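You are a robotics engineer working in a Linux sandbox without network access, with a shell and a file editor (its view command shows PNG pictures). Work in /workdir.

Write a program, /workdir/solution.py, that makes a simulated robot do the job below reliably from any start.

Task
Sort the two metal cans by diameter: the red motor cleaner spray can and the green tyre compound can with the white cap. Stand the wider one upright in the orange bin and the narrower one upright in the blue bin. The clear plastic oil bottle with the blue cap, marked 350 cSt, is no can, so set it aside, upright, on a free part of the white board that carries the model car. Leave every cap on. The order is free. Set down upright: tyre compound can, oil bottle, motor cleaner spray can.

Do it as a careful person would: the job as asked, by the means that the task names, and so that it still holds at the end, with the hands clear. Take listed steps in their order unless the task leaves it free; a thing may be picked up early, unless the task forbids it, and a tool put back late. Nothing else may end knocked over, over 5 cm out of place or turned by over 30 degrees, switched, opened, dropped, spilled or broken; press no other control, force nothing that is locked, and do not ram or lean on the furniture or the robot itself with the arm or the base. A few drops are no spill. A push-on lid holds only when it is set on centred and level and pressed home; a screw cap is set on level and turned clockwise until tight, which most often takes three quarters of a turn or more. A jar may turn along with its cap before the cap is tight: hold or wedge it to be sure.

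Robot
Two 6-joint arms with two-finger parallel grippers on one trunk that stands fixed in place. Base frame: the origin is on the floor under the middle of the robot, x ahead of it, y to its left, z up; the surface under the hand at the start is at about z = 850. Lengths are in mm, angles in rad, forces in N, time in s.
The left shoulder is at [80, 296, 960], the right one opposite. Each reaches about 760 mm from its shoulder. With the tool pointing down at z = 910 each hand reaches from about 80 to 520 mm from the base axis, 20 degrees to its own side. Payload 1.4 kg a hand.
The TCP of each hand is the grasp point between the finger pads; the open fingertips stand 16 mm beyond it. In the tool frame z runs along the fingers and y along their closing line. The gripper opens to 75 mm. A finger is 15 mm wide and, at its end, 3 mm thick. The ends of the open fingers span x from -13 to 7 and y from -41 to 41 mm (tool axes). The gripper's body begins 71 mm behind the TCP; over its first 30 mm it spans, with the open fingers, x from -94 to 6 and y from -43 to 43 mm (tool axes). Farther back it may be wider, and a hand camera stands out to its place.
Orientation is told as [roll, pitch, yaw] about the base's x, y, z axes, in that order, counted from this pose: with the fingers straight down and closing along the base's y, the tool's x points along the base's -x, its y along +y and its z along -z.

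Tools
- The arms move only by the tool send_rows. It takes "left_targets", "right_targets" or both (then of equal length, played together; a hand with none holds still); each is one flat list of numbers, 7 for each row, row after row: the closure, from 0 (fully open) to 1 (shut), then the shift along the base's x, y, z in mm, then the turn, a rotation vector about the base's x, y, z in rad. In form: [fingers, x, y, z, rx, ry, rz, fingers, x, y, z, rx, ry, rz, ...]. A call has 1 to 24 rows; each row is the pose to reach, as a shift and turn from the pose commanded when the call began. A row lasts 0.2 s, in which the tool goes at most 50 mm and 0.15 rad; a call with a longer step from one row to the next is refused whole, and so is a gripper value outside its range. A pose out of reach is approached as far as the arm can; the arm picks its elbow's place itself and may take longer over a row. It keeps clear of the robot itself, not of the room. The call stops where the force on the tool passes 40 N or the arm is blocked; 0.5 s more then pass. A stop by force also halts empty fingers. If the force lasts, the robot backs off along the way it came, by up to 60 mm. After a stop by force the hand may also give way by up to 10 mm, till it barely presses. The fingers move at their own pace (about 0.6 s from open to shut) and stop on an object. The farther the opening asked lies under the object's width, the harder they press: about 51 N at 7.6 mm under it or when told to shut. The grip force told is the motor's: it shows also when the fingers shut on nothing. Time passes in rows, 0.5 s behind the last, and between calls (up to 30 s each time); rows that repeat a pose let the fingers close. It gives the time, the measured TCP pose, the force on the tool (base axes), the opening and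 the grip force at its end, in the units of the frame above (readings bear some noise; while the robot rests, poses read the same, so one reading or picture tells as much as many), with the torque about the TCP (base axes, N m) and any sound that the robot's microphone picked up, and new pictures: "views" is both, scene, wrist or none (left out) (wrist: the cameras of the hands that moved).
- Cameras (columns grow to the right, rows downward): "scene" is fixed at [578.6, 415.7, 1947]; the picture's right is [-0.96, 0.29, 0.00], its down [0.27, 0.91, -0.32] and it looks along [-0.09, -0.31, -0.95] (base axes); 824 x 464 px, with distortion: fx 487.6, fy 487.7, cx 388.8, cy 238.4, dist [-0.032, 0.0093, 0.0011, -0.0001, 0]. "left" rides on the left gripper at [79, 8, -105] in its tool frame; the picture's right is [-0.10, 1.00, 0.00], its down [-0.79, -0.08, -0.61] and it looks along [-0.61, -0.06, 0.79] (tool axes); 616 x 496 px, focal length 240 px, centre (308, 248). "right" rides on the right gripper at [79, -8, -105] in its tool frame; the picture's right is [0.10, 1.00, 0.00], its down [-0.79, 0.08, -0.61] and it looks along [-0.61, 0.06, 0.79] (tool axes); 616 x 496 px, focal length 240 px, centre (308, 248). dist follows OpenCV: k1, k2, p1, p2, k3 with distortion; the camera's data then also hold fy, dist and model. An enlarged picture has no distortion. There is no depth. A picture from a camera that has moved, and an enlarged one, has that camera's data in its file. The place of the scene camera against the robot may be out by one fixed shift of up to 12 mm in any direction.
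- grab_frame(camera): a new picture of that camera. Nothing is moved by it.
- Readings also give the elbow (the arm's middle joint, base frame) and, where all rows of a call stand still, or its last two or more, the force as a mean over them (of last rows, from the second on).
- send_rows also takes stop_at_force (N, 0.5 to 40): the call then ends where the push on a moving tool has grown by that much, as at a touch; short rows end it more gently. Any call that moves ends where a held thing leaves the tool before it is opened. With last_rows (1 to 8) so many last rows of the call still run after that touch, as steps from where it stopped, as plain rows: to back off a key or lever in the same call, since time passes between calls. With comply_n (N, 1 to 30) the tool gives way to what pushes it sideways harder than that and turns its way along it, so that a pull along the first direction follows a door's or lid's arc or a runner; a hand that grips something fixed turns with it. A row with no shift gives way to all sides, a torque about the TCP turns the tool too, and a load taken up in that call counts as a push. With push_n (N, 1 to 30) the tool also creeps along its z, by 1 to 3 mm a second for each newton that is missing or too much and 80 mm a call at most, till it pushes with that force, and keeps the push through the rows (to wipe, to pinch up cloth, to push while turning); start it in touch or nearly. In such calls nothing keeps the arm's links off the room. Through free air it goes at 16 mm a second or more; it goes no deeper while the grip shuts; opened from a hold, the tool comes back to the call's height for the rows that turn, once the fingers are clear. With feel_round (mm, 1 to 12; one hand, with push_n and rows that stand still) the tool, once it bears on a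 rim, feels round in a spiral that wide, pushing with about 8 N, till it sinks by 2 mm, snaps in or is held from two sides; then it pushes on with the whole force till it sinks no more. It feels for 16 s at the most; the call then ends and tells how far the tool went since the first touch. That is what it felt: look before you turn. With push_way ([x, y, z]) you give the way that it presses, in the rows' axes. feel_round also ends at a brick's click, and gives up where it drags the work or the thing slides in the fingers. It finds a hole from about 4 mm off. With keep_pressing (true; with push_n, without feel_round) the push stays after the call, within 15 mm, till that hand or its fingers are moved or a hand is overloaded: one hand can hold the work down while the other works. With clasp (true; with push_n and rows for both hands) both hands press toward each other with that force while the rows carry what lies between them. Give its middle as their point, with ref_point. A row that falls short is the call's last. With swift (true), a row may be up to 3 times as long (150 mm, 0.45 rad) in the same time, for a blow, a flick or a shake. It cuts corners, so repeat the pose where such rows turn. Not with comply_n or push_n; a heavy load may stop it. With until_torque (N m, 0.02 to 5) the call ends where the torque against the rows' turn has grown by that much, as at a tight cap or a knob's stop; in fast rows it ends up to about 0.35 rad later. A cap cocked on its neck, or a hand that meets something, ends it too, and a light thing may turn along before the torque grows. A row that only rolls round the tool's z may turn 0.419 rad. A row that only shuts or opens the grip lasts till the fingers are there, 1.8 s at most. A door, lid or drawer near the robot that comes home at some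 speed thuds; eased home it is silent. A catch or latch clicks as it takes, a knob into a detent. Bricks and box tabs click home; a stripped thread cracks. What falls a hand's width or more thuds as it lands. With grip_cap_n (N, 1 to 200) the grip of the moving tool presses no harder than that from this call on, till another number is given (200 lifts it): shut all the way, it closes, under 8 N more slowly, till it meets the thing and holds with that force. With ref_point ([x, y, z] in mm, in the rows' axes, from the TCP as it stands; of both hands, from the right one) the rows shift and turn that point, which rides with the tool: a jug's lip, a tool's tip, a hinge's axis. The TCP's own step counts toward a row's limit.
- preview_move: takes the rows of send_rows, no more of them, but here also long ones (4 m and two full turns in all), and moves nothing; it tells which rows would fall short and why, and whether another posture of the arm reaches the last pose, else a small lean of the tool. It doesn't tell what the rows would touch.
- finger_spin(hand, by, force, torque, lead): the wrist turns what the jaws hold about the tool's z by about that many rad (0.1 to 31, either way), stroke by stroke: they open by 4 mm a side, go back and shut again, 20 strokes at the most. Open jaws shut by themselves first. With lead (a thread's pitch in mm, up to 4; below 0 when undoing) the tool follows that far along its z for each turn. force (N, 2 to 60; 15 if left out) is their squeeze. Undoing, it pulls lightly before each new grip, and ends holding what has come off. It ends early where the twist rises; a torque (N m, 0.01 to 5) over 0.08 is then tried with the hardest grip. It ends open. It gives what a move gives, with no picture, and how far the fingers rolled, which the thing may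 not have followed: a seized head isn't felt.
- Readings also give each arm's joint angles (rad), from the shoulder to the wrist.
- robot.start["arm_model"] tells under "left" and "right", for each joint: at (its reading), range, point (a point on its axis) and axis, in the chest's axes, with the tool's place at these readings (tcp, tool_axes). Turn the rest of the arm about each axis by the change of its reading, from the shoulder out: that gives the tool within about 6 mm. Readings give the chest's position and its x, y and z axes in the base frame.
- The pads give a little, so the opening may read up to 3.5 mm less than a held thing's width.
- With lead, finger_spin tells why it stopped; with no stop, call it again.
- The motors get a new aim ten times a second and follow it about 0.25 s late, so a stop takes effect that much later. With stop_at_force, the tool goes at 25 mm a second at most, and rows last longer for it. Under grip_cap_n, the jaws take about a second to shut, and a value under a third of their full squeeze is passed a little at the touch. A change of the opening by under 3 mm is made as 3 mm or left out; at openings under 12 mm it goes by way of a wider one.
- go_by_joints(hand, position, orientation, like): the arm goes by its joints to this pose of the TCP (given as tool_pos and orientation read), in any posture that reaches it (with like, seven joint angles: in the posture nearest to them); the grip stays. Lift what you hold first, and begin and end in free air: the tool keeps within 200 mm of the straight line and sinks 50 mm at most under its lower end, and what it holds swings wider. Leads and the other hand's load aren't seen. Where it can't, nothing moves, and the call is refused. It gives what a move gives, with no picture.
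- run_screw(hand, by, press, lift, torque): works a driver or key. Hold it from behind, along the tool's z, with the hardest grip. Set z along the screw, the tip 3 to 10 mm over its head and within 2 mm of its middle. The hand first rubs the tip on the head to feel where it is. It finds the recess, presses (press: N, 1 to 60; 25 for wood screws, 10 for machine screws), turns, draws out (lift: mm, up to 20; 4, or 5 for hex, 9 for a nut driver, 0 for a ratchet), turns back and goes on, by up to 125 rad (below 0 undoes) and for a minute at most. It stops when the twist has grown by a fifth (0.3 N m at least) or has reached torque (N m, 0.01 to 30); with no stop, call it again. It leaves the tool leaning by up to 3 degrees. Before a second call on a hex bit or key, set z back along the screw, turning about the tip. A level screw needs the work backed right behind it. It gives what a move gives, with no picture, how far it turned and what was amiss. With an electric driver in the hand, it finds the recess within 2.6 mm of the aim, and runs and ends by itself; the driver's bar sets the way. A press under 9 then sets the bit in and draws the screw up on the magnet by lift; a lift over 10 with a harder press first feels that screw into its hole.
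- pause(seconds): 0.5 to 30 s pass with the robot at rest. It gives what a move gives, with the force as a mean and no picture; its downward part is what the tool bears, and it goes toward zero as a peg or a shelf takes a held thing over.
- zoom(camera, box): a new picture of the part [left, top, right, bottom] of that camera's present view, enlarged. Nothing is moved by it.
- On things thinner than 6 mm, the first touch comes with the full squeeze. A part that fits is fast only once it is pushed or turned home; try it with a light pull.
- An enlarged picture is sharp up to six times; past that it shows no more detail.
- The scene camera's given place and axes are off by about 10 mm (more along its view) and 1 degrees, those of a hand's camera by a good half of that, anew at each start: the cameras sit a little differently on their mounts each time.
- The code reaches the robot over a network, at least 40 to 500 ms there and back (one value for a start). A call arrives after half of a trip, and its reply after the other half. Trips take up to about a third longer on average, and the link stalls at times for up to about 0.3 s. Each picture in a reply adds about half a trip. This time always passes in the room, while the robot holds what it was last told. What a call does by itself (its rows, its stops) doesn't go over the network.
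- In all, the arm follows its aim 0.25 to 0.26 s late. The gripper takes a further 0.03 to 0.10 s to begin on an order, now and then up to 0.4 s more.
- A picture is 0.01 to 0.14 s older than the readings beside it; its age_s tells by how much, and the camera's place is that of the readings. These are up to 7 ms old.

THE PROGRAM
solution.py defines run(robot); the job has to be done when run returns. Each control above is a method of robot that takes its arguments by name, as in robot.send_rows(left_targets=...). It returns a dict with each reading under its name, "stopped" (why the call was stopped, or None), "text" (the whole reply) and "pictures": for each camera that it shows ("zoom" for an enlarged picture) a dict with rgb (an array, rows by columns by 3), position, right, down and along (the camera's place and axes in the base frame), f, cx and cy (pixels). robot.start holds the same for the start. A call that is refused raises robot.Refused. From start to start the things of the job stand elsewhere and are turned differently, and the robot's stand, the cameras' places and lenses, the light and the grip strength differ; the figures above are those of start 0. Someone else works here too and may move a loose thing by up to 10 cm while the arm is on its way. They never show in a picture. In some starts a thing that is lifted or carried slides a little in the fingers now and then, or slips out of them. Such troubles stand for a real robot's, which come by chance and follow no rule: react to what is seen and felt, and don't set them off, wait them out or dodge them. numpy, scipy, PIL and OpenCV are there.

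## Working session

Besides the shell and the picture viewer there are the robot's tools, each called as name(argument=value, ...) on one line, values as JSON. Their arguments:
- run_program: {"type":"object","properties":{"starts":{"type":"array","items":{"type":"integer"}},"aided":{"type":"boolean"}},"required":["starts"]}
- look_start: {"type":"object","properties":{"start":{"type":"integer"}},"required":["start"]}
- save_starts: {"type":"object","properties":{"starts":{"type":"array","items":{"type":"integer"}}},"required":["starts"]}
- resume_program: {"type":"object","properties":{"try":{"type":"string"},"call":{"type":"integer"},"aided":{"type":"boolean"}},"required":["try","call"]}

Start 0 reads:
time: 0.0
left_tool_pos: [299.5, 245.0, 884.9]
left_orientation: [0.007, -0.005, -0.005]
left_force: [-0.4, -0.4, -0.1]
left_wrist_torque: [-0.01, -0.02, -0.02]
left_finger_gap: 75.1
left_gripper_force: 0.1
left_joint angles: [0.197, 0.133, 0.0, 2.07, 0.935, 1.578, 0.192]
left_elbow: [113.9, 289.0, 1222.1]
right_tool_pos: [397.8, -298.1, 884.4]
right_orientation: [0.007, -0.003, 0.007]
right_force: [0.8, -0.3, -0.1]
right_wrist_torque: [-0.01, -0.01, 0.02]
right_finger_gap: 75.1
right_gripper_force: 0.0
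right_joint angles: [0.002, 0.468, 0.0, 1.628, 1.044, 1.564, -0.005]
right_elbow: [199.0, -300.0, 1196.1]
chest position: [-0.0, 0.1, 960.1]
chest axes: [[1.0, 0.0, 0.0], [0.0, 1.0, 0.0], [0.0, 0.0, 1.0]]
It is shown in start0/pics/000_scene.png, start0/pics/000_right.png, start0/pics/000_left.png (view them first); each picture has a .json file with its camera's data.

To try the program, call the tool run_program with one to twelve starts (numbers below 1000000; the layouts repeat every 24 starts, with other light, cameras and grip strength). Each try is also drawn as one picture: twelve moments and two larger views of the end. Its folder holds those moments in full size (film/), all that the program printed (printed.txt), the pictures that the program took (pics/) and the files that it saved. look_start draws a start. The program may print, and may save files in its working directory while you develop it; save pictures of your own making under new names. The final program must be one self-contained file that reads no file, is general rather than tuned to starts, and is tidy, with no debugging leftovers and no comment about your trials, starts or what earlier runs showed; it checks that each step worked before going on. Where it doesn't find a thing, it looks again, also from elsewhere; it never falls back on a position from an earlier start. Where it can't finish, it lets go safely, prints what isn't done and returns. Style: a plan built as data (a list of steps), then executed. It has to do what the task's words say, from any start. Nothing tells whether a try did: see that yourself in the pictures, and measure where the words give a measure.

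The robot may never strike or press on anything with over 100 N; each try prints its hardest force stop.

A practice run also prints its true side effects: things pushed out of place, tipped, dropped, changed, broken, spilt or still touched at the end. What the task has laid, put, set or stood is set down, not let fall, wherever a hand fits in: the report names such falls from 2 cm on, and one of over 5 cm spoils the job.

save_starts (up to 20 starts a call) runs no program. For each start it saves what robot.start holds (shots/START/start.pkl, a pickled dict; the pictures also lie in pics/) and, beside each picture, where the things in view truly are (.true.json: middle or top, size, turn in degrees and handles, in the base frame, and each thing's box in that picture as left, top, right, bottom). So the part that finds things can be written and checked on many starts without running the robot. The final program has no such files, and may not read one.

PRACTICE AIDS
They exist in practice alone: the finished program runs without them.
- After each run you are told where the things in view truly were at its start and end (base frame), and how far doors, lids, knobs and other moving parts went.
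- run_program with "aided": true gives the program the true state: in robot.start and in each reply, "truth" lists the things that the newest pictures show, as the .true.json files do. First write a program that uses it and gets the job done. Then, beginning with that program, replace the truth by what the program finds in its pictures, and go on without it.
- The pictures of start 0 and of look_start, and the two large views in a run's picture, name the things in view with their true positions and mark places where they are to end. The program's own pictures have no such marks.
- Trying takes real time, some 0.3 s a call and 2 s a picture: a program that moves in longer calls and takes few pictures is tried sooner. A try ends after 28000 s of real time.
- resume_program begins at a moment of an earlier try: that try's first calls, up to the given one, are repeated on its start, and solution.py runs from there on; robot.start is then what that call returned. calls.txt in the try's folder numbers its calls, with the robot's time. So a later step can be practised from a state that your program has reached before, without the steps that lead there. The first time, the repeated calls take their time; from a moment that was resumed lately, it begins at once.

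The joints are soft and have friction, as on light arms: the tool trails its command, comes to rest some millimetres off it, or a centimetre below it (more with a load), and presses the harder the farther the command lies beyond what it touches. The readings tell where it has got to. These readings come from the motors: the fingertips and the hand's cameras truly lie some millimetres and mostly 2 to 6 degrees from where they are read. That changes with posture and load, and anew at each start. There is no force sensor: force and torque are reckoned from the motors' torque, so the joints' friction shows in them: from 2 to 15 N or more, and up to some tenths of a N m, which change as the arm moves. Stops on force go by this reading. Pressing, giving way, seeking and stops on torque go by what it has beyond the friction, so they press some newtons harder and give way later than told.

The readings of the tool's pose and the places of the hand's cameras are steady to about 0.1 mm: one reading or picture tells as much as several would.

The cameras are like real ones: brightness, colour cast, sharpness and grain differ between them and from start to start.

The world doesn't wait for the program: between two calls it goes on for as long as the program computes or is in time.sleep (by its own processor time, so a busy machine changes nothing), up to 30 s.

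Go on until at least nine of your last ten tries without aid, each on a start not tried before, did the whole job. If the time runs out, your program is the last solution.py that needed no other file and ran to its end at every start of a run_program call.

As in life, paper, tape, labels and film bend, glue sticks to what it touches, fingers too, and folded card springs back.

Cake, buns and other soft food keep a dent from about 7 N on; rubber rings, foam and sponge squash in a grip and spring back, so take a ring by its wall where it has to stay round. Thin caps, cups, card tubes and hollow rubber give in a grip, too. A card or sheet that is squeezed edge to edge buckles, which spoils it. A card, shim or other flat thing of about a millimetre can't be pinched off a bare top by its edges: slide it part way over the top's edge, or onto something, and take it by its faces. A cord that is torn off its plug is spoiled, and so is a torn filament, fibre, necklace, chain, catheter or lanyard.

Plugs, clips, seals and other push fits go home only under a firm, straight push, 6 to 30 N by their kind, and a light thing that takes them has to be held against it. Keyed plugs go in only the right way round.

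```bash
cd /workdir; ls -laR . | head -50; for f in start0/pics/*.json; do echo $f; cat $f; echo; done; nproc; free -g; python3 -V; pip list 2>/dev/null
```

```text
.:
total 16
drwxr-xr-x  4 agent agent 4096 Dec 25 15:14 .
drwxr-xr-x 22 root  root  4096 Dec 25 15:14 ..
drwxr-xr-x  2 agent agent 4096 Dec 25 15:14 pics
drwxr-xr-x  3 agent agent 4096 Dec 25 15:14 start0

./pics:
total 8
drwxr-xr-x 2 agent agent 4096 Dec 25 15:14 .
drwxr-xr-x 4 agent agent 4096 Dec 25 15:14 ..

./start0:
total 12
drwxr-xr-x 3 agent agent 4096 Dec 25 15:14 .
drwxr-xr-x 4 agent agent 4096 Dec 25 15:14 ..
drwxr-xr-x 2 agent agent 4096 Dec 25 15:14 pics

./start0/pics:
total 1424
drwxr-xr-x 2 agent agent   4096 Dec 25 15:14 .
drwxr-xr-x 3 agent agent   4096 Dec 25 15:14 ..
-rw-r--r-- 1 agent agent    194 Jan  1  1970 000_left.json
-rw-r--r-- 1 agent agent 451304 Jan  1  1970 000_left.png
-rw-r--r-- 1 agent agent    193 Jan  1  1970 000_right.json
-rw-r--r-- 1 agent agent 369070 Jan  1  1970 000_right.png
-rw-r--r-- 1 agent agent    274 Jan  1  1970 000_scene.json
-rw-r--r-- 1 agent agent 608038 Jan  1  1970 000_scene.png
start0/pics/000_left.json
{"position": [220.3, 251.6, 989.3], "right": [0.1014, 0.9948, 0.006], "down": [0.7832, -0.0836, 0.6161], "along": [0.6134, -0.0578, -0.7876], "f": 239.8, "cx": 308.0, "cy": 248.0, "age_s": 0.03}
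start0/pics/000_right.json
{"position": [318.4, -307.0, 988.2], "right": [-0.1052, 0.9944, 0.0048], "down": [0.7839, 0.08, 0.6156], "along": [0.6118, 0.0686, -0.788], "f": 239.8, "cx": 308.0, "cy": 248.0, "age_s": 0.018}
start0/pics/000_scene.json
{"position": [578.6, 415.7, 1947.0], "right": [-0.9572, 0.2893, 0.0], "down": [0.2737, 0.9054, -0.3245], "along": [-0.0939, -0.3106, -0.9459], "f": 487.6, "cx": 388.8, "cy": 238.4, "fy": 487.7, "dist": [-0.032, 0.0093, 0.0011, -0.0001, 0], "model": "radial", "age_s": 0.091}
2
               total        used        free      shared  buff/cache   available
Mem:               3           0           3           0           0           3
Swap:              0           0           0
Python 3.13.15
```

View /workdir/start0/pics/000_scene.png

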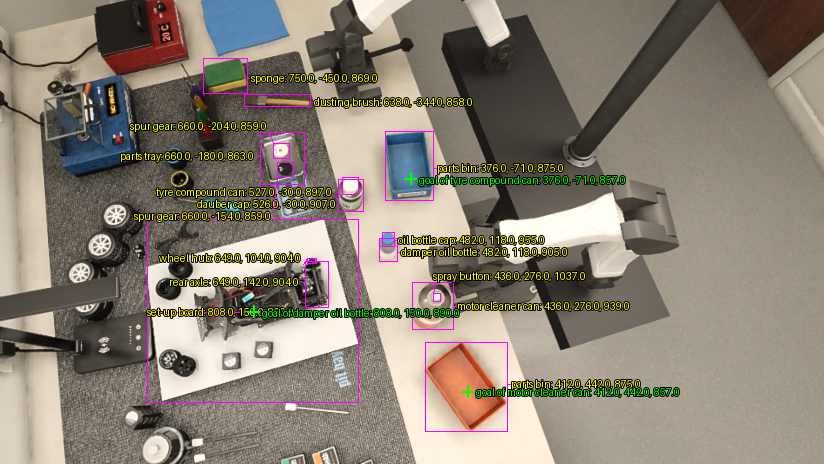

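View /workdir/start0/pics/000_right.png

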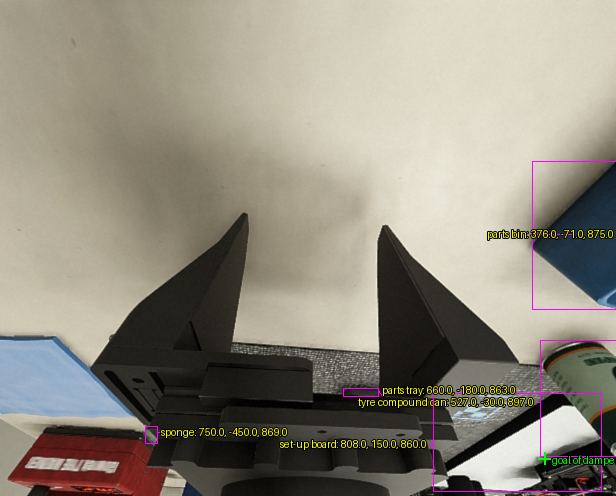

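View /workdir/start0/pics/000_left.png

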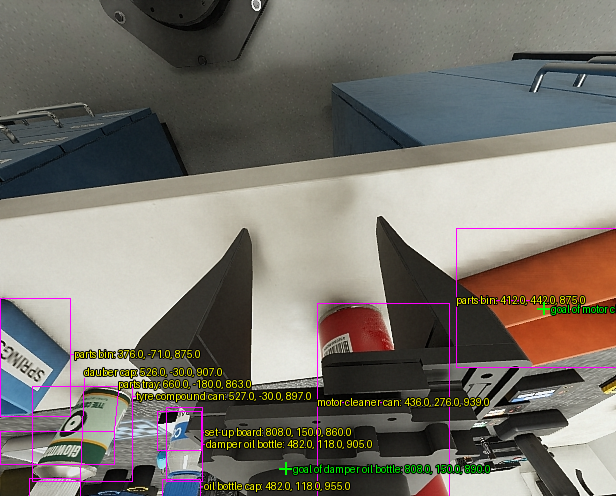

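save_starts(starts=[0,1,2,3,4,5,6,7,8,9,10,11,12,13,14,15,16,17,18,19])

```text
shots/0: start.pkl, pics/000_scene.true.json, pics/000_right.true.json, pics/000_left.true.json
shots/1: start.pkl, pics/000_scene.true.json, pics/000_right.true.json, pics/000_left.true.json
shots/2: start.pkl, pics/000_scene.true.json, pics/000_right.true.json, pics/000_left.true.json
shots/3: start.pkl, pics/000_scene.true.json, pics/000_right.true.json, pics/000_left.true.json
shots/4: start.pkl, pics/000_scene.true.json, pics/000_right.true.json, pics/000_left.true.json
shots/5: start.pkl, pics/000_scene.true.json, pics/000_right.true.json, pics/000_left.true.json
shots/6: start.pkl, pics/000_scene.true.json, pics/000_right.true.json, pics/000_left.true.json
shots/7: start.pkl, pics/000_scene.true.json, pics/000_right.true.json, pics/000_left.true.json
shots/8: start.pkl, pics/000_scene.true.json, pics/000_right.true.json, pics/000_left.true.json
shots/9: start.pkl, pics/000_scene.true.json, pics/000_right.true.json, pics/000_left.true.json
start 10: the simulator could not run this start; take another
start 11: the simulator could not run this start; take another
shots/12: start.pkl, pics/000_scene.true.json, pics/000_right.true.json, pics/000_left.true.json
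shots/13: start.pkl, pics/000_scene.true.json, pics/000_right.true.json, pics/000_left.true.json
shots/14: start.pkl, pics/000_scene.true.json, pics/000_right.true.json, pics/000_left.true.json
shots/15: start.pkl, pics/000_scene.true.json, pics/000_right.true.json, pics/000_left.true.json
shots/16: start.pkl, pics/000_scene.true.json, pics/000_right.true.json, pics/000_left.true.json
shots/17: start.pkl, pics/000_scene.true.json, pics/000_right.true.json, pics/000_left.true.json
shots/18: start.pkl, pics/000_scene.true.json, pics/000_right.true.json, pics/000_left.true.json
shots/19: start.pkl, pics/000_scene.true.json, pics/000_right.true.json, pics/000_left.true.json
```

```bash
cd /workdir; ls -R shots | head -40; python3 -c "
import numpy, scipy, cv2, PIL; print(numpy.__version__, scipy.__version__, cv2.__version__, PIL.__version__)"; python3 -c "import matplotlib" ; python3 -c "import sklearn"; python3 -c "import torch"; which gcc g++ cc
```

```text
shots:
0
1
12
13
14
15
16
17
18
19
2
3
4
5
6
7
8
9

shots/0:
pics
start.pkl

shots/0/pics:
000_left.json
000_left.png
000_left.true.json
000_right.json
000_right.png
000_right.true.json
000_scene.json
000_scene.png
000_scene.true.json

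shots/1:
pics
start.pkl

shots/1/pics:
2.3.5 1.16.1 4.12.0 12.3.0Traceback (most recent call last):
  File "<string>", line 1, in <module>
    import matplotlib
ModuleNotFoundError: No module named 'matplotlib'
Traceback (most recent call last):
  File "<string>", line 1, in <module>
    import sklearn
ModuleNotFoundError: No module named 'sklearn'
Traceback (most recent call last):
  File "<string>", line 1, in <module>
    import torch
ModuleNotFoundError: No module named 'torch'
which: no gcc in (/usr/local/sbin:/usr/local/bin:/usr/sbin:/usr/bin:/sbin:/bin)
which: no g++ in (/usr/local/sbin:/usr/local/bin:/usr/sbin:/usr/bin:/sbin:/bin)
which: no cc in (/usr/local/sbin:/usr/local/bin:/usr/sbin:/usr/bin:/sbin:/bin)
```

```bash
cd /workdir; cat shots/0/pics/000_scene.true.json; echo; python3 -c "
import pickle
s=pickle.load(open('shots/0/start.pkl','rb'))
for k,v in s.items():
    if k=='pictures':
        for c,p in v.items(): print(c,{a:(b.shape if a=='rgb' else b) for a,b in p.items()})
    else: print(k,repr(v))
"
```

```text
{"time_s": 0.0, "things": [{"name": "tyre compound can", "centre": [527.0, -30.0, 897.0], "size": [52.0, 52.0, 90.0], "yaw": -90.0, "tilt": 4, "foot_top_z": [850.0, 943.0], "box": [338, 179, 363, 211]}, {"name": "parts bin", "centre": [376.0, -71.0, 875.0], "size": [95.0, 150.0, 50.0], "yaw": 170.0, "tilt": 0, "foot_top_z": [850.0, 900.0], "box": [385, 131, 433, 200]}, {"name": "damper oil bottle", "centre": [482.0, 118.0, 905.0], "size": [37.0, 37.0, 110.0], "yaw": -22.0, "tilt": 0, "foot_top_z": [850.0, 960.0], "box": [379, 238, 397, 261]}, {"name": "set-up board", "centre": [808.0, 150.0, 860.0], "size": [295.0, 419.0, 14.0], "yaw": -90.0, "tilt": 0, "foot_top_z": [853.0, 867.0], "box": [147, 219, 358, 402]}, {"name": "motor cleaner can", "centre":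 [436.0, 276.0, 939.0], "size": [66.0, 66.0, 178.0], "yaw": 75.0, "tilt": 0, "foot_top_z": [850.0, 1028.0], "box": [412, 282, 453, 329]}, {"name": "parts bin", "centre": [412.0, 442.0, 875.0], "size": [95.0, 150.0, 50.0], "yaw": 19.0, "tilt": 0, "foot_top_z": [850.0, 900.0], "box": [425, 342, 507, 431]}, {"name": "spray button", "centre": [436.0, 276.0, 1037.0], "handles": [[436.0, 276.0, 1043.0]], "moves": "slides", "axis": [0.0, 0.0, -1.0], "now": -0.0, "shut_open": [0.0, 3.0], "box": [433, 293, 440, 301]}, {"name": "oil bottle cap", "centre": [482.0, 118.0, 955.0], "size": [26.0, 26.0, 16.0], "yaw": -22.0, "tilt": 0, "foot_top_z": [947.0, 963.0], "box": [382, 232, 394, 246]}, {"name": "dusting brush", "centre": [638.0, -344.0, 858.0], "size": [162.0, 27.0, 10.0], "yaw": -20.0, "tilt": 0, "foot_top_z": [853.0, 863.0], "box": [244, 94, 310, 106]}, {"name": "spur gear", "centre": [660.0, -204.0, 859.0], "size": [36.0, 36.0, 4.0], "yaw": -90.0, "tilt": 0, "foot_top_z": [857.0, 861.0], "box": [273, 143, 289, 158]}, {"name": "parts tray", "centre": [660.0, -180.0, 863.0], "size": [120.0, 85.0, 20.0], "yaw": -90.0, "tilt": 0, "foot_top_z": [853.0, 873.0], "box": [260, 132, 304, 184]}, {"name": "dauber cap", "centre": [526.0, -30.0, 907.0], "size": [35.0, 35.0, 76.0], "yaw": -90.0, "tilt": 4, "foot_top_z": [868.0, 946.0], "box": [342, 177, 358, 194]}, {"name": "spur gear", "centre": [660.0, -154.0, 859.0], "size": [34.0, 34.0, 4.0], "yaw": -90.0, "tilt": 0, "foot_top_z": [857.0, 861.0], "box": [277, 162, 293, 176]}, {"name": "rear axle", "centre": [649.0, 142.0, 904.0], "moves": "turns", "axis": [0.0, -1.0, 0.0], "pivot": [649.0, 196.0, 904.0], "now": 0.0, "shut_open": [0.0, 360.0], "box": [305, 261, 328, 307]}, {"name": "wheel hub", "centre": [649.0, 104.0, 904.0], "moves":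 "turns", "axis": [0.0, -1.0, 0.0], "pivot": [649.0, 107.0, 904.0], "now": 0.0, "shut_open": [0.0, 360.0], "box": [307, 258, 316, 263]}, {"name": "sponge", "centre": [750.0, -450.0, 869.0], "corners": [[795.0, -480.0, 882.0], [795.0, -420.0, 856.0], [705.0, -420.0, 856.0], [705.0, -480.0, 856.0]], "top_z": 885.0, "box": [203, 58, 247, 93]}]}
stopped None
text 'time: 0.0\nleft_tool_pos: [299.5, 245.0, 884.9]\nleft_orientation: [0.007, -0.005, -0.005]\nleft_force: [-0.4, -0.4, -0.1]\nleft_wrist_torque: [-0.01, -0.02, -0.02]\nleft_finger_gap: 75.1\nleft_gripper_force: 0.1\nleft_joint angles: [0.197, 0.133, 0.0, 2.07, 0.935, 1.578, 0.192]\nleft_elbow: [113.9, 289.0, 1222.1]\nright_tool_pos: [397.8, -298.1, 884.4]\nright_orientation: [0.007, -0.003, 0.007]\nright_force: [0.8, -0.3, -0.1]\nright_wrist_torque: [-0.01, -0.01, 0.02]\nright_finger_gap: 75.1\nright_gripper_force: 0.0\nright_joint angles: [0.002, 0.468, 0.0, 1.628, 1.044, 1.564, -0.005]\nright_elbow: [199.0, -300.0, 1196.1]\nchest position: [-0.0, 0.1, 960.1]\nchest axes: [[1.0, 0.0, 0.0], [0.0, 1.0, 0.0], [0.0, 0.0, 1.0]]'
time 0.0
left_tool_pos [299.5, 245.0, 884.9]
left_orientation [0.007, -0.005, -0.005]
left_force [-0.4, -0.4, -0.1]
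left_wrist_torque [-0.01, -0.02, -0.02]
left_finger_gap 75.1
left_gripper_force 0.1
left_joint angles [0.197, 0.133, 0.0, 2.07, 0.935, 1.578, 0.192]
left_elbow [113.9, 289.0, 1222.1]
right_tool_pos [397.8, -298.1, 884.4]
right_orientation [0.007, -0.003, 0.007]
right_force [0.8, -0.3, -0.1]
right_wrist_torque [-0.01, -0.01, 0.02]
right_finger_gap 75.1
right_gripper_force 0.0
right_joint angles [0.002, 0.468, 0.0, 1.628, 1.044, 1.564, -0.005]
right_elbow [199.0, -300.0, 1196.1]
chest position [-0.0, 0.1, 960.1]
chest axes [[1.0, 0.0, 0.0], [0.0, 1.0, 0.0], [0.0, 0.0, 1.0]]
scene {'position': array([ 578.6,  415.7, 1947. ]), 'right': array([-0.9572,  0.2893,  0.    ]), 'down': array([ 0.2737,  0.9054, -0.3245]), 'along': array([-0.0939, -0.3106, -0.9459]), 'f': 487.6, 'cx': 388.8, 'cy': 238.4, 'fy': 487.7, 'dist': array([-0.032 ,  0.0093,  0.0011, -0.0001,  0.    ]), 'model': 'radial', 'age_s': 0.091, 'rgb': (464, 824, 3)}
right {'position': array([ 318.4, -307. ,  988.2]), 'right': array([-0.1052,  0.9944,  0.0048]), 'down': array([0.7839, 0.08  , 0.6156]), 'along': array([ 0.6118,  0.0686, -0.788 ]), 'f': 239.8, 'cx': 308.0, 'cy': 248.0, 'age_s': 0.018, 'rgb': (496, 616, 3)}
left {'position': array([220.3, 251.6, 989.3]), 'right': array([0.1014, 0.9948, 0.006 ]), 'down': array([ 0.7832, -0.0836,  0.6161]), 'along': array([ 0.6134, -0.0578, -0.7876]), 'f': 239.8, 'cx': 308.0, 'cy': 248.0, 'age_s': 0.03, 'rgb': (496, 616, 3)}
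arm_model {'left': {'at': [0.19705, 0.13247, 0.0, 2.07014, 0.93567, 1.57795, 0.19268], 'range': [[-2.58309, 3.01942], [-1.53589, 2.05949], [0.0, 0.0], [0.03491, 3.05433], [-1.53589, 1.53589], [0.03491, 3.10669], [-2.05949, 2.05949]], 'point': [[60.0, 300.0, -40.9], [79.6, 296.1, 0.0], [79.6, 296.1, 0.0], [113.8, 289.2, 261.7], [342.5, 243.6, 165.4], [381.4, 235.8, 91.5], [342.9, 243.8, 56.1]], 'axis': [[0.0, 0.0, -1.0], [0.1957, 0.9807, 0.0], [0.0, 0.0, 0.0], [0.1957, 0.9807, 0.0], [0.1957, 0.9807, 0.0], [0.9807, -0.1957, 0.0033], [-0.0046, -0.0064, 1.0]], 'slides': [False, False, False, False, False, False, False], 'tcp': [299.5, 244.8, -75.1], 'tool_axes': [[-1.0, 0.0044, -0.0046], [0.0043, 1.0, 0.0064], [0.0046, 0.0064, -1.0]]}, 'right': {'at': [0.00244, 0.46757, 0.0, 1.62787, 1.04283, 1.56434, -0.00524], 'range': [[-2.58309, 3.01942], [-1.53589, 2.05949], [0.0, 0.0], [0.03491, 3.05433], [-1.53589, 1.53589], [0.03491, 3.10669], [-2.05949, 2.05949]], 'point': [[60.0, -300.0, -40.9], [80.0, -299.9, 0.0], [80.0, -299.9, 0.0], [199.0, -299.6, 235.7], [441.1, -299.0, 164.8], [480.8, -299.0, 91.0], [441.4, -298.8, 55.5]], 'axis': [[0.0, 0.0, 1.0], [-0.0024, 1.0, 0.0], [0.0, 0.0, 0.0], [-0.0024, 1.0, 0.0], [-0.0024, 1.0, 0.0], [-1.0, -0.0024, -0.0032], [0.0032, 0.0064, -1.0]], 'slides': [False, False, False, False, False, False, False], 'tcp': [397.9, -298.3, -75.6], 'tool_axes': [[-1.0, -0.0077, -0.0032], [-0.0078, 1.0, 0.0064], [0.0032, 0.0064, -1.0]]}}
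```

save_starts(starts=[20,21,22,23,34,35,24,25,26,27,28,29,30,31,32,33])

```text
shots/20: start.pkl, pics/000_scene.true.json, pics/000_right.true.json, pics/000_left.true.json
shots/21: start.pkl, pics/000_scene.true.json, pics/000_right.true.json, pics/000_left.true.json
shots/22: start.pkl, pics/000_scene.true.json, pics/000_right.true.json, pics/000_left.true.json
shots/23: start.pkl, pics/000_scene.true.json, pics/000_right.true.json, pics/000_left.true.json
start 34: the simulator could not run this start; take another
start 35: the simulator could not run this start; take another
shots/24: start.pkl, pics/000_scene.true.json, pics/000_right.true.json, pics/000_left.true.json
shots/25: start.pkl, pics/000_scene.true.json, pics/000_right.true.json, pics/000_left.true.json
shots/26: start.pkl, pics/000_scene.true.json, pics/000_right.true.json, pics/000_left.true.json
start 27: the simulator could not run this start; take another
shots/28: start.pkl, pics/000_scene.true.json, pics/000_right.true.json, pics/000_left.true.json
shots/29: start.pkl, pics/000_scene.true.json, pics/000_right.true.json, pics/000_left.true.json
shots/30: start.pkl, pics/000_scene.true.json, pics/000_right.true.json, pics/000_left.true.json
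shots/31: start.pkl, pics/000_scene.true.json, pics/000_right.true.json, pics/000_left.true.json
shots/32: start.pkl, pics/000_scene.true.json, pics/000_right.true.json, pics/000_left.true.json
shots/33: start.pkl, pics/000_scene.true.json, pics/000_right.true.json, pics/000_left.true.json
```

```bash
cd /workdir; cat > lst.py <<'E'
import json,glob,os,pickle
for s in sorted(int(x) for x in os.listdir('shots')):
    t=json.load(open(f'shots/{s}/pics/000_scene.true.json'))['things']
    st=pickle.load(open(f'shots/{s}/start.pkl','rb'))
    out=[]
    for th in t:
        n=th['name']
        if n in('tyre compound can','parts bin','damper oil bottle','set-up board','motor cleaner can'):
            out.append(f"{n[:5]} {[int(v) for v in th['centre']]} {[int(v) for v in th['size']]} y{int(th['yaw'])} t{th['tilt']}")
    print(s,st['left_tool_pos'],st['right_tool_pos'],st['pictures']['scene']['position'],st['chest position'])
    print('    ',' | '.join(sorted(out)))
E
python3 lst.py
python3 - <<'E'
import cv2,os,numpy as np
ss=sorted(int(x) for x in os.listdir('/workdir/shots'))
os.makedirs('/workdir/v',exist_ok=True)
for k in range(0,len(ss),6):
    ims=[cv2.putText(cv2.imread(f'/workdir/shots/{s}/pics/000_scene.png'),str(s),(10,30),0,1,(0,0,255),2) for s in ss[k:k+6]]
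    while len(ims)<6: ims.append(ims[0]*0)
    cv2.imwrite(f'/workdir/v/m{k//6}.png',np.vstack([np.hstack(ims[i:i+2]) for i in (0,2,4)]))
E
```

```text
0 [299.5, 245.0, 884.9] [397.8, -298.1, 884.4] [ 578.6  415.7 1947. ] [-0.0, 0.1, 960.1]
     dampe [482, 118, 905] [37, 37, 110] y-22 t0 | motor [436, 276, 939] [66, 66, 178] y75 t0 | parts [376, -71, 875] [95, 150, 50] y170 t0 | parts [412, 442, 875] [95, 150, 50] y19 t0 | set-u [808, 150, 860] [295, 419, 14] y-90 t0 | tyre  [527, -30, 897] [52, 52, 90] y-90 t4
1 [309.0, 300.2, 892.4] [399.7, -298.0, 889.4] [ 770.8  240.7 1955.4] [0.1, 0.1, 960.1]
     dampe [516, 64, 905] [37, 37, 110] y-11 t0 | motor [499, 293, 939] [66, 66, 178] y123 t0 | parts [376, -67, 875] [95, 150, 50] y18 t0 | parts [441, 436, 875] [95, 150, 50] y74 t0 | set-u [808, 150, 860] [295, 419, 14] y-90 t0 | tyre  [527, -30, 897] [52, 52, 90] y-90 t4
2 [497.2, 302.8, 884.9] [397.7, -297.4, 884.8] [ 572.9 -184.1 1968.7] [-0.1, 0.1, 960.1]
     dampe [527, 60, 905] [37, 37, 110] y129 t0 | motor [516, 145, 939] [66, 66, 178] y8 t0 | parts [345, -77, 875] [95, 150, 50] y155 t0 | parts [350, 278, 875] [95, 150, 50] y164 t0 | set-u [808, 100, 860] [295, 419, 14] y-90 t0 | tyre  [527, -80, 897] [52, 52, 90] y-90 t4
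3 [397.9, 300.6, 886.9] [210.9, -618.6, 886.3] [ 229.9   88.9 1979.4] [0.1, 0.1, 960.0]
     dampe [367, -255, 905] [37, 37, 110] y-167 t0 | motor [486, -125, 939] [66, 66, 178] y168 t0 | parts [348, -495, 875] [95, 150, 50] y113 t0 | parts [416, 99, 875] [95, 150, 50] y-34 t0 | set-u [808, -200, 860] [295, 419, 14] y-90 t0 | tyre  [527, -380, 897] [52, 52, 90] y-89 t4
4 [305.8, 301.9, 884.6] [397.4, -299.6, 884.2] [ 562.   186.6 2003.5] [-0.0, 0.0, 960.1]
     dampe [376, 143, 905] [37, 37, 110] y-95 t0 | motor [484, 251, 939] [66, 66, 178] y-6 t0 | parts [378, -91, 875] [95, 150, 50] y-142 t0 | parts [447, 466, 875] [95, 150, 50] y-80 t0 | set-u [808, 200, 860] [295, 419, 14] y-90 t0 | tyre  [527, 20, 897] [52, 52, 90] y-90 t4
5 [378.5, 411.3, 886.9] [398.1, -300.7, 884.4] [ 459.1 -224.4 1963.9] [-0.1, 0.1, 960.1]
     dampe [374, 35, 905] [37, 37, 110] y-119 t0 | motor [517, 278, 939] [66, 66, 178] y-54 t0 | parts [331, -144, 875] [95, 150, 50] y178 t0 | parts [374, 279, 875] [95, 150, 50] y38 t0 | set-u [808, 100, 860] [295, 419, 14] y-90 t0 | tyre  [527, -80, 897] [52, 52, 90] y-90 t4
6 [398.9, 299.5, 885.1] [306.3, -298.6, 884.7] [ 517.8 -371.2 1985.9] [0.0, 0.0, 960.0]
     dampe [455, -100, 905] [37, 37, 110] y-41 t0 | motor [487, 151, 939] [66, 66, 178] y8 t0 | parts [350, 173, 875] [95, 150, 50] y174 t0 | parts [439, -390, 875] [95, 150, 50] y83 t0 | set-u [808, -100, 860] [295, 419, 14] y-90 t0 | tyre  [527, -280, 897] [52, 52, 90] y-90 t4
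7 [304.5, 300.1, 884.8] [397.6, -300.7, 884.1] [ 606.1 -192.6 1903.9] [0.2, -0.0, 959.8]
     dampe [533, 66, 905] [37, 37, 110] y-8 t2 | motor [519, 275, 941] [66, 66, 178] y-1 t3 | parts [403, 45, 875] [95, 150, 50] y6 t0 | parts [481, 386, 877] [95, 150, 50] y-102 t1 | set-u [808, 150, 860] [295, 419, 14] y-90 t0 | tyre  [527, -30, 897] [52, 52, 90] y-90 t4
8 [393.8, 302.8, 891.1] [283.6, -569.9, 885.7] [ 264.8   75.8 1950.9] [-0.1, -0.0, 959.9]
     dampe [507, -150, 905] [37, 37, 110] y90 t0 | motor [500, 15, 939] [66, 66, 178] y165 t0 | parts [356, -215, 875] [95, 150, 50] y94 t0 | parts [418, 167, 875] [95, 150, 50] y76 t0 | set-u [808, -100, 860] [295, 419, 14] y-90 t0 | tyre  [527, -280, 897] [52, 52, 90] y-90 t4
9 [398.3, 298.4, 886.1] [262.6, -585.5, 889.6] [ 300.    64.4 2000.2] [-0.0, 0.1, 960.0]
     dampe [456, -164, 905] [37, 37, 110] y-28 t0 | motor [512, -16, 939] [66, 66, 178] y-44 t0 | parts [356, 131, 875] [95, 150, 50] y-111 t0 | parts [370, -381, 875] [95, 150, 50] y-129 t0 | set-u [808, -100, 860] [295, 419, 14] y-90 t0 | tyre  [527, -280, 897] [52, 52, 90] y-90 t4
12 [305.9, 300.3, 885.3] [398.1, -297.5, 884.7] [ 259.5  408.4 2290. ] [-0.1, -0.0, 960.0]
     dampe [391, 156, 905] [37, 37, 110] y-113 t0 | motor [519, 275, 941] [66, 66, 178] y98 t3 | parts [390, -107, 875] [95, 150, 50] y-140 t0 | parts [400, 450, 875] [95, 150, 50] y167 t0 | set-u [808, 200, 860] [295, 419, 14] y-90 t0 | tyre  [527, 20, 897] [52, 52, 90] y-90 t4
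13 [307.2, 301.2, 884.3] [305.4, -297.7, 884.0] [ 687.7  -57.9 1968.8] [-0.1, -0.1, 960.1]
     dampe [458, 21, 905] [37, 37, 110] y113 t0 | motor [509, 158, 939] [66, 66, 178] y13 t0 | parts [405, -169, 875] [95, 150, 50] y-163 t0 | parts [444, 315, 875] [95, 150, 50] y109 t0 | set-u [808, 100, 860] [295, 419, 14] y-90 t0 | tyre  [527, -80, 897] [52, 52, 90] y-90 t4
14 [306.0, 300.1, 885.0] [397.2, -297.6, 884.6] [ 314.5  294.3 1939.3] [-0.0, 0.0, 960.3]
     dampe [377, 144, 905] [37, 37, 110] y-164 t0 | motor [497, 244, 939] [66, 66, 178] y169 t0 | parts [415, -76, 875] [95, 150, 50] y-98 t0 | parts [418, 483, 875] [95, 150, 50] y118 t0 | set-u [808, 200, 860] [295, 419, 14] y-90 t0 | tyre  [527, 20, 897] [52, 52, 90] y-90 t4
15 [397.7, 303.3, 885.4] [378.0, -409.6, 884.8] [ 496.7 -360.1 1973.7] [-0.0, -0.2, 960.1]
     dampe [499, -213, 905] [37, 37, 110] y81 t0 | motor [516, -14, 939] [66, 66, 178] y81 t0 | parts [339, 164, 875] [95, 150, 50] y77 t0 | parts [360, -208, 875] [95, 150, 50] y3 t0 | set-u [808, -100, 860] [295, 419, 14] y-90 t0 | tyre  [527, -280, 897] [52, 52, 90] y-90 t4
16 [398.0, 300.7, 884.7] [274.1, -576.0, 885.2] [ 621.5 -109.6 2028.5] [0.0, 0.1, 959.9]
     dampe [413, -142, 905] [37, 37, 110] y2 t0 | motor [494, 2, 939] [66, 66, 178] y-169 t0 | parts [344, -276, 875] [95, 150, 50] y-49 t0 | parts [380, 142, 875] [95, 150, 50] y154 t0 | set-u [808, -100, 860] [295, 419, 14] y-90 t0 | tyre  [527, -280, 897] [52, 52, 90] y-90 t4
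17 [378.5, 408.5, 885.5] [399.2, -297.5, 884.4] [ 825.8 -180.2 1952.5] [0.0, 0.0, 960.0]
     dampe [530, 116, 905] [37, 37, 110] y-114 t0 | motor [517, 254, 939] [66, 66, 178] y78 t0 | parts [338, -171, 875] [95, 150, 50] y-89 t0 | parts [376, 320, 875] [95, 150, 50] y-27 t0 | set-u [808, 100, 860] [295, 419, 14] y-90 t0 | tyre  [527, -80, 897] [52, 52, 90] y-90 t4
18 [396.8, 301.0, 887.5] [379.0, -411.7, 886.2] [ 224.9 -145.1 1976.2] [-0.0, -0.0, 959.9]
     dampe [523, -82, 905] [37, 37, 110] y-57 t0 | motor [516, 82, 939] [66, 66, 178] y-5 t0 | parts [325, 180, 875] [95, 150, 50] y175 t0 | parts [354, -274, 875] [95, 150, 50] y-144 t0 | set-u [808, -100, 860] [295, 419, 14] y-90 t0 | tyre  [527, -280, 897] [52, 52, 90] y-90 t4
19 [308.4, 299.9, 885.1] [396.9, -303.2, 884.1] [ 742.   351.5 1972.8] [0.0, -0.0, 959.9]
     dampe [444, 153, 905] [37, 37, 110] y167 t0 | motor [489, 325, 939] [66, 66, 178] y103 t0 | parts [387, 471, 875] [95, 150, 50] y107 t0 | parts [389, -107, 875] [95, 150, 50] y18 t0 | set-u [808, 200, 860] [295, 419, 14] y-90 t0 | tyre  [527, 20, 897] [52, 52, 90] y-90 t4
20 [384.7, 221.2, 891.9] [306.0, -300.0, 885.0] [ 850.3  435.3 2264. ] [-0.0, -0.2, 960.0]
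     dampe [448, 87, 905] [37, 37, 110] y171 t0 | motor [521, 262, 941] [66, 66, 178] y90 t3 | parts [346, -185, 875] [95, 150, 50] y56 t0 | parts [369, 292, 875] [95, 150, 50] y66 t0 | set-u [808, 100, 860] [295, 419, 14] y-90 t0 | tyre  [527, -80, 897] [52, 52, 90] y-90 t4
21 [398.0, 297.7, 886.5] [290.3, -574.8, 890.5] [ 238.8  -14.  1980.2] [-0.0, -0.0, 960.1]
     dampe [451, -107, 905] [37, 37, 110] y-41 t0 | motor [515, 40, 939] [66, 66, 178] y-90 t0 | parts [380, 156, 875] [95, 150, 50] y154 t0 | parts [409, -250, 875] [95, 150, 50] y93 t0 | set-u [808, -100, 860] [295, 419, 14] y-90 t0 | tyre  [527, -280, 897] [52, 52, 90] y-90 t4
22 [378.6, 408.0, 885.9] [397.1, -303.3, 884.3] [ 704.8 -228.  2286.9] [-0.1, 0.1, 960.1]
     dampe [510, 207, 905] [37, 37, 110] y-47 t0 | motor [514, 288, 939] [66, 66, 178] y85 t0 | parts [349, -70, 875] [95, 150, 50] y53 t0 | parts [376, 267, 875] [95, 150, 50] y-48 t0 | set-u [808, 100, 860] [295, 419, 14] y-90 t0 | tyre  [527, -80, 897] [52, 52, 90] y-90 t4
23 [305.9, 299.7, 885.4] [397.8, -300.8, 884.8] [ 546.2 -235.3 1964.6] [-0.0, -0.1, 960.0]
     dampe [470, -18, 905] [37, 37, 110] y5 t0 | motor [515, 240, 939] [66, 66, 178] y-90 t0 | parts [353, 246, 875] [95, 150, 50] y75 t0 | parts [422, -130, 875] [95, 150, 50] y-174 t0 | set-u [808, 100, 860] [295, 419, 14] y-90 t0 | tyre  [527, -80, 897] [52, 52, 90] y-90 t4
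24 [299.5, 246.2, 885.4] [398.1, -298.0, 884.5] [ 813.1   16.1 1960.7] [-0.1, 0.0, 960.1]
     dampe [482, 118, 905] [37, 37, 110] y-22 t0 | motor [436, 276, 939] [66, 66, 178] y75 t0 | parts [376, -71, 875] [95, 150, 50] y170 t0 | parts [412, 442, 875] [95, 150, 50] y19 t0 | set-u [808, 150, 860] [295, 419, 14] y-90 t0 | tyre  [527, -30, 897] [52, 52, 90] y-90 t4
25 [309.1, 300.0, 889.5] [397.4, -298.0, 886.5] [ 795.9  183.1 1956.6] [0.0, 0.1, 960.0]
     dampe [516, 64, 905] [37, 37, 110] y-11 t0 | motor [499, 293, 939] [66, 66, 178] y123 t0 | parts [376, -67, 875] [95, 150, 50] y18 t0 | parts [441, 436, 875] [95, 150, 50] y74 t0 | set-u [808, 150, 860] [295, 419, 14] y-90 t0 | tyre  [527, -30, 897] [52, 52, 90] y-90 t4
26 [497.4, 303.2, 875.8] [397.7, -297.5, 884.5] [ 493.7  -63.  1987.2] [-0.0, 0.0, 960.1]
     dampe [527, 60, 905] [37, 37, 110] y129 t0 | motor [516, 145, 939] [66, 66, 178] y8 t0 | parts [345, -77, 875] [95, 150, 50] y155 t0 | parts [350, 278, 875] [95, 150, 50] y164 t0 | set-u [808, 100, 860] [295, 419, 14] y-90 t0 | tyre  [527, -80, 897] [52, 52, 90] y-90 t4
28 [305.9, 301.8, 884.8] [397.7, -299.5, 884.4] [ 605.9  367.  1971.9] [-0.1, -0.0, 960.1]
     dampe [376, 143, 905] [37, 37, 110] y-95 t0 | motor [484, 251, 939] [66, 66, 178] y-6 t0 | parts [378, -91, 875] [95, 150, 50] y-142 t0 | parts [447, 466, 875] [95, 150, 50] y-80 t0 | set-u [808, 200, 860] [295, 419, 14] y-90 t0 | tyre  [527, 20, 897] [52, 52, 90] y-90 t4
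29 [378.8, 405.7, 884.6] [397.7, -300.4, 883.9] [ 614.4 -178.8 1978.5] [0.0, -0.1, 960.1]
     dampe [374, 35, 905] [37, 37, 110] y-119 t0 | motor [517, 278, 939] [66, 66, 178] y-54 t0 | parts [331, -144, 875] [95, 150, 50] y178 t0 | parts [373, 279, 875] [95, 150, 50] y38 t0 | set-u [808, 100, 860] [295, 419, 14] y-90 t0 | tyre  [527, -80, 897] [52, 52, 90] y-90 t4
30 [399.4, 300.1, 885.8] [306.3, -300.0, 884.3] [ 604.5 -424.  1967.2] [0.1, 0.0, 960.0]
     dampe [455, -100, 905] [37, 37, 110] y-41 t0 | motor [487, 151, 939] [66, 66, 178] y8 t0 | parts [350, 173, 875] [95, 150, 50] y174 t0 | parts [439, -390, 875] [95, 150, 50] y83 t0 | set-u [808, -100, 860] [295, 419, 14] y-90 t0 | tyre  [527, -280, 897] [52, 52, 90] y-90 t4
31 [306.1, 299.9, 885.2] [397.8, -299.4, 884.7] [ 710.8 -154.8 1906. ] [-0.0, -0.1, 960.1]
     dampe [533, 66, 905] [37, 37, 110] y-8 t2 | motor [519, 275, 941] [66, 66, 178] y-1 t3 | parts [403, 45, 875] [95, 150, 50] y6 t0 | parts [481, 386, 877] [95, 150, 50] y-102 t1 | set-u [808, 150, 860] [295, 419, 14] y-90 t0 | tyre  [527, -30, 897] [52, 52, 90] y-90 t4
32 [393.8, 302.8, 891.1] [283.5, -570.2, 885.8] [ 522.6   71.8 1998.9] [0.0, 0.1, 960.0]
     dampe [507, -150, 905] [37, 37, 110] y90 t0 | motor [500, 15, 939] [66, 66, 178] y165 t0 | parts [356, -215, 875] [95, 150, 50] y94 t0 | parts [418, 167, 875] [95, 150, 50] y76 t0 | set-u [808, -100, 860] [295, 419, 14] y-90 t0 | tyre  [527, -280, 897] [52, 52, 90] y-90 t4
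33 [399.2, 302.9, 886.0] [261.0, -584.2, 885.0] [ 444.1 -456.3 1995.8] [0.0, -0.0, 960.0]
     dampe [456, -164, 905] [37, 37, 110] y-28 t0 | motor [512, -16, 939] [66, 66, 178] y-44 t0 | parts [356, 131, 875] [95, 150, 50] y-111 t0 | parts [370, -381, 875] [95, 150, 50] y-129 t0 | set-u [808, -100, 860] [295, 419, 14] y-90 t0 | tyre  [527, -280, 897] [52, 52, 90] y-90 t4
```

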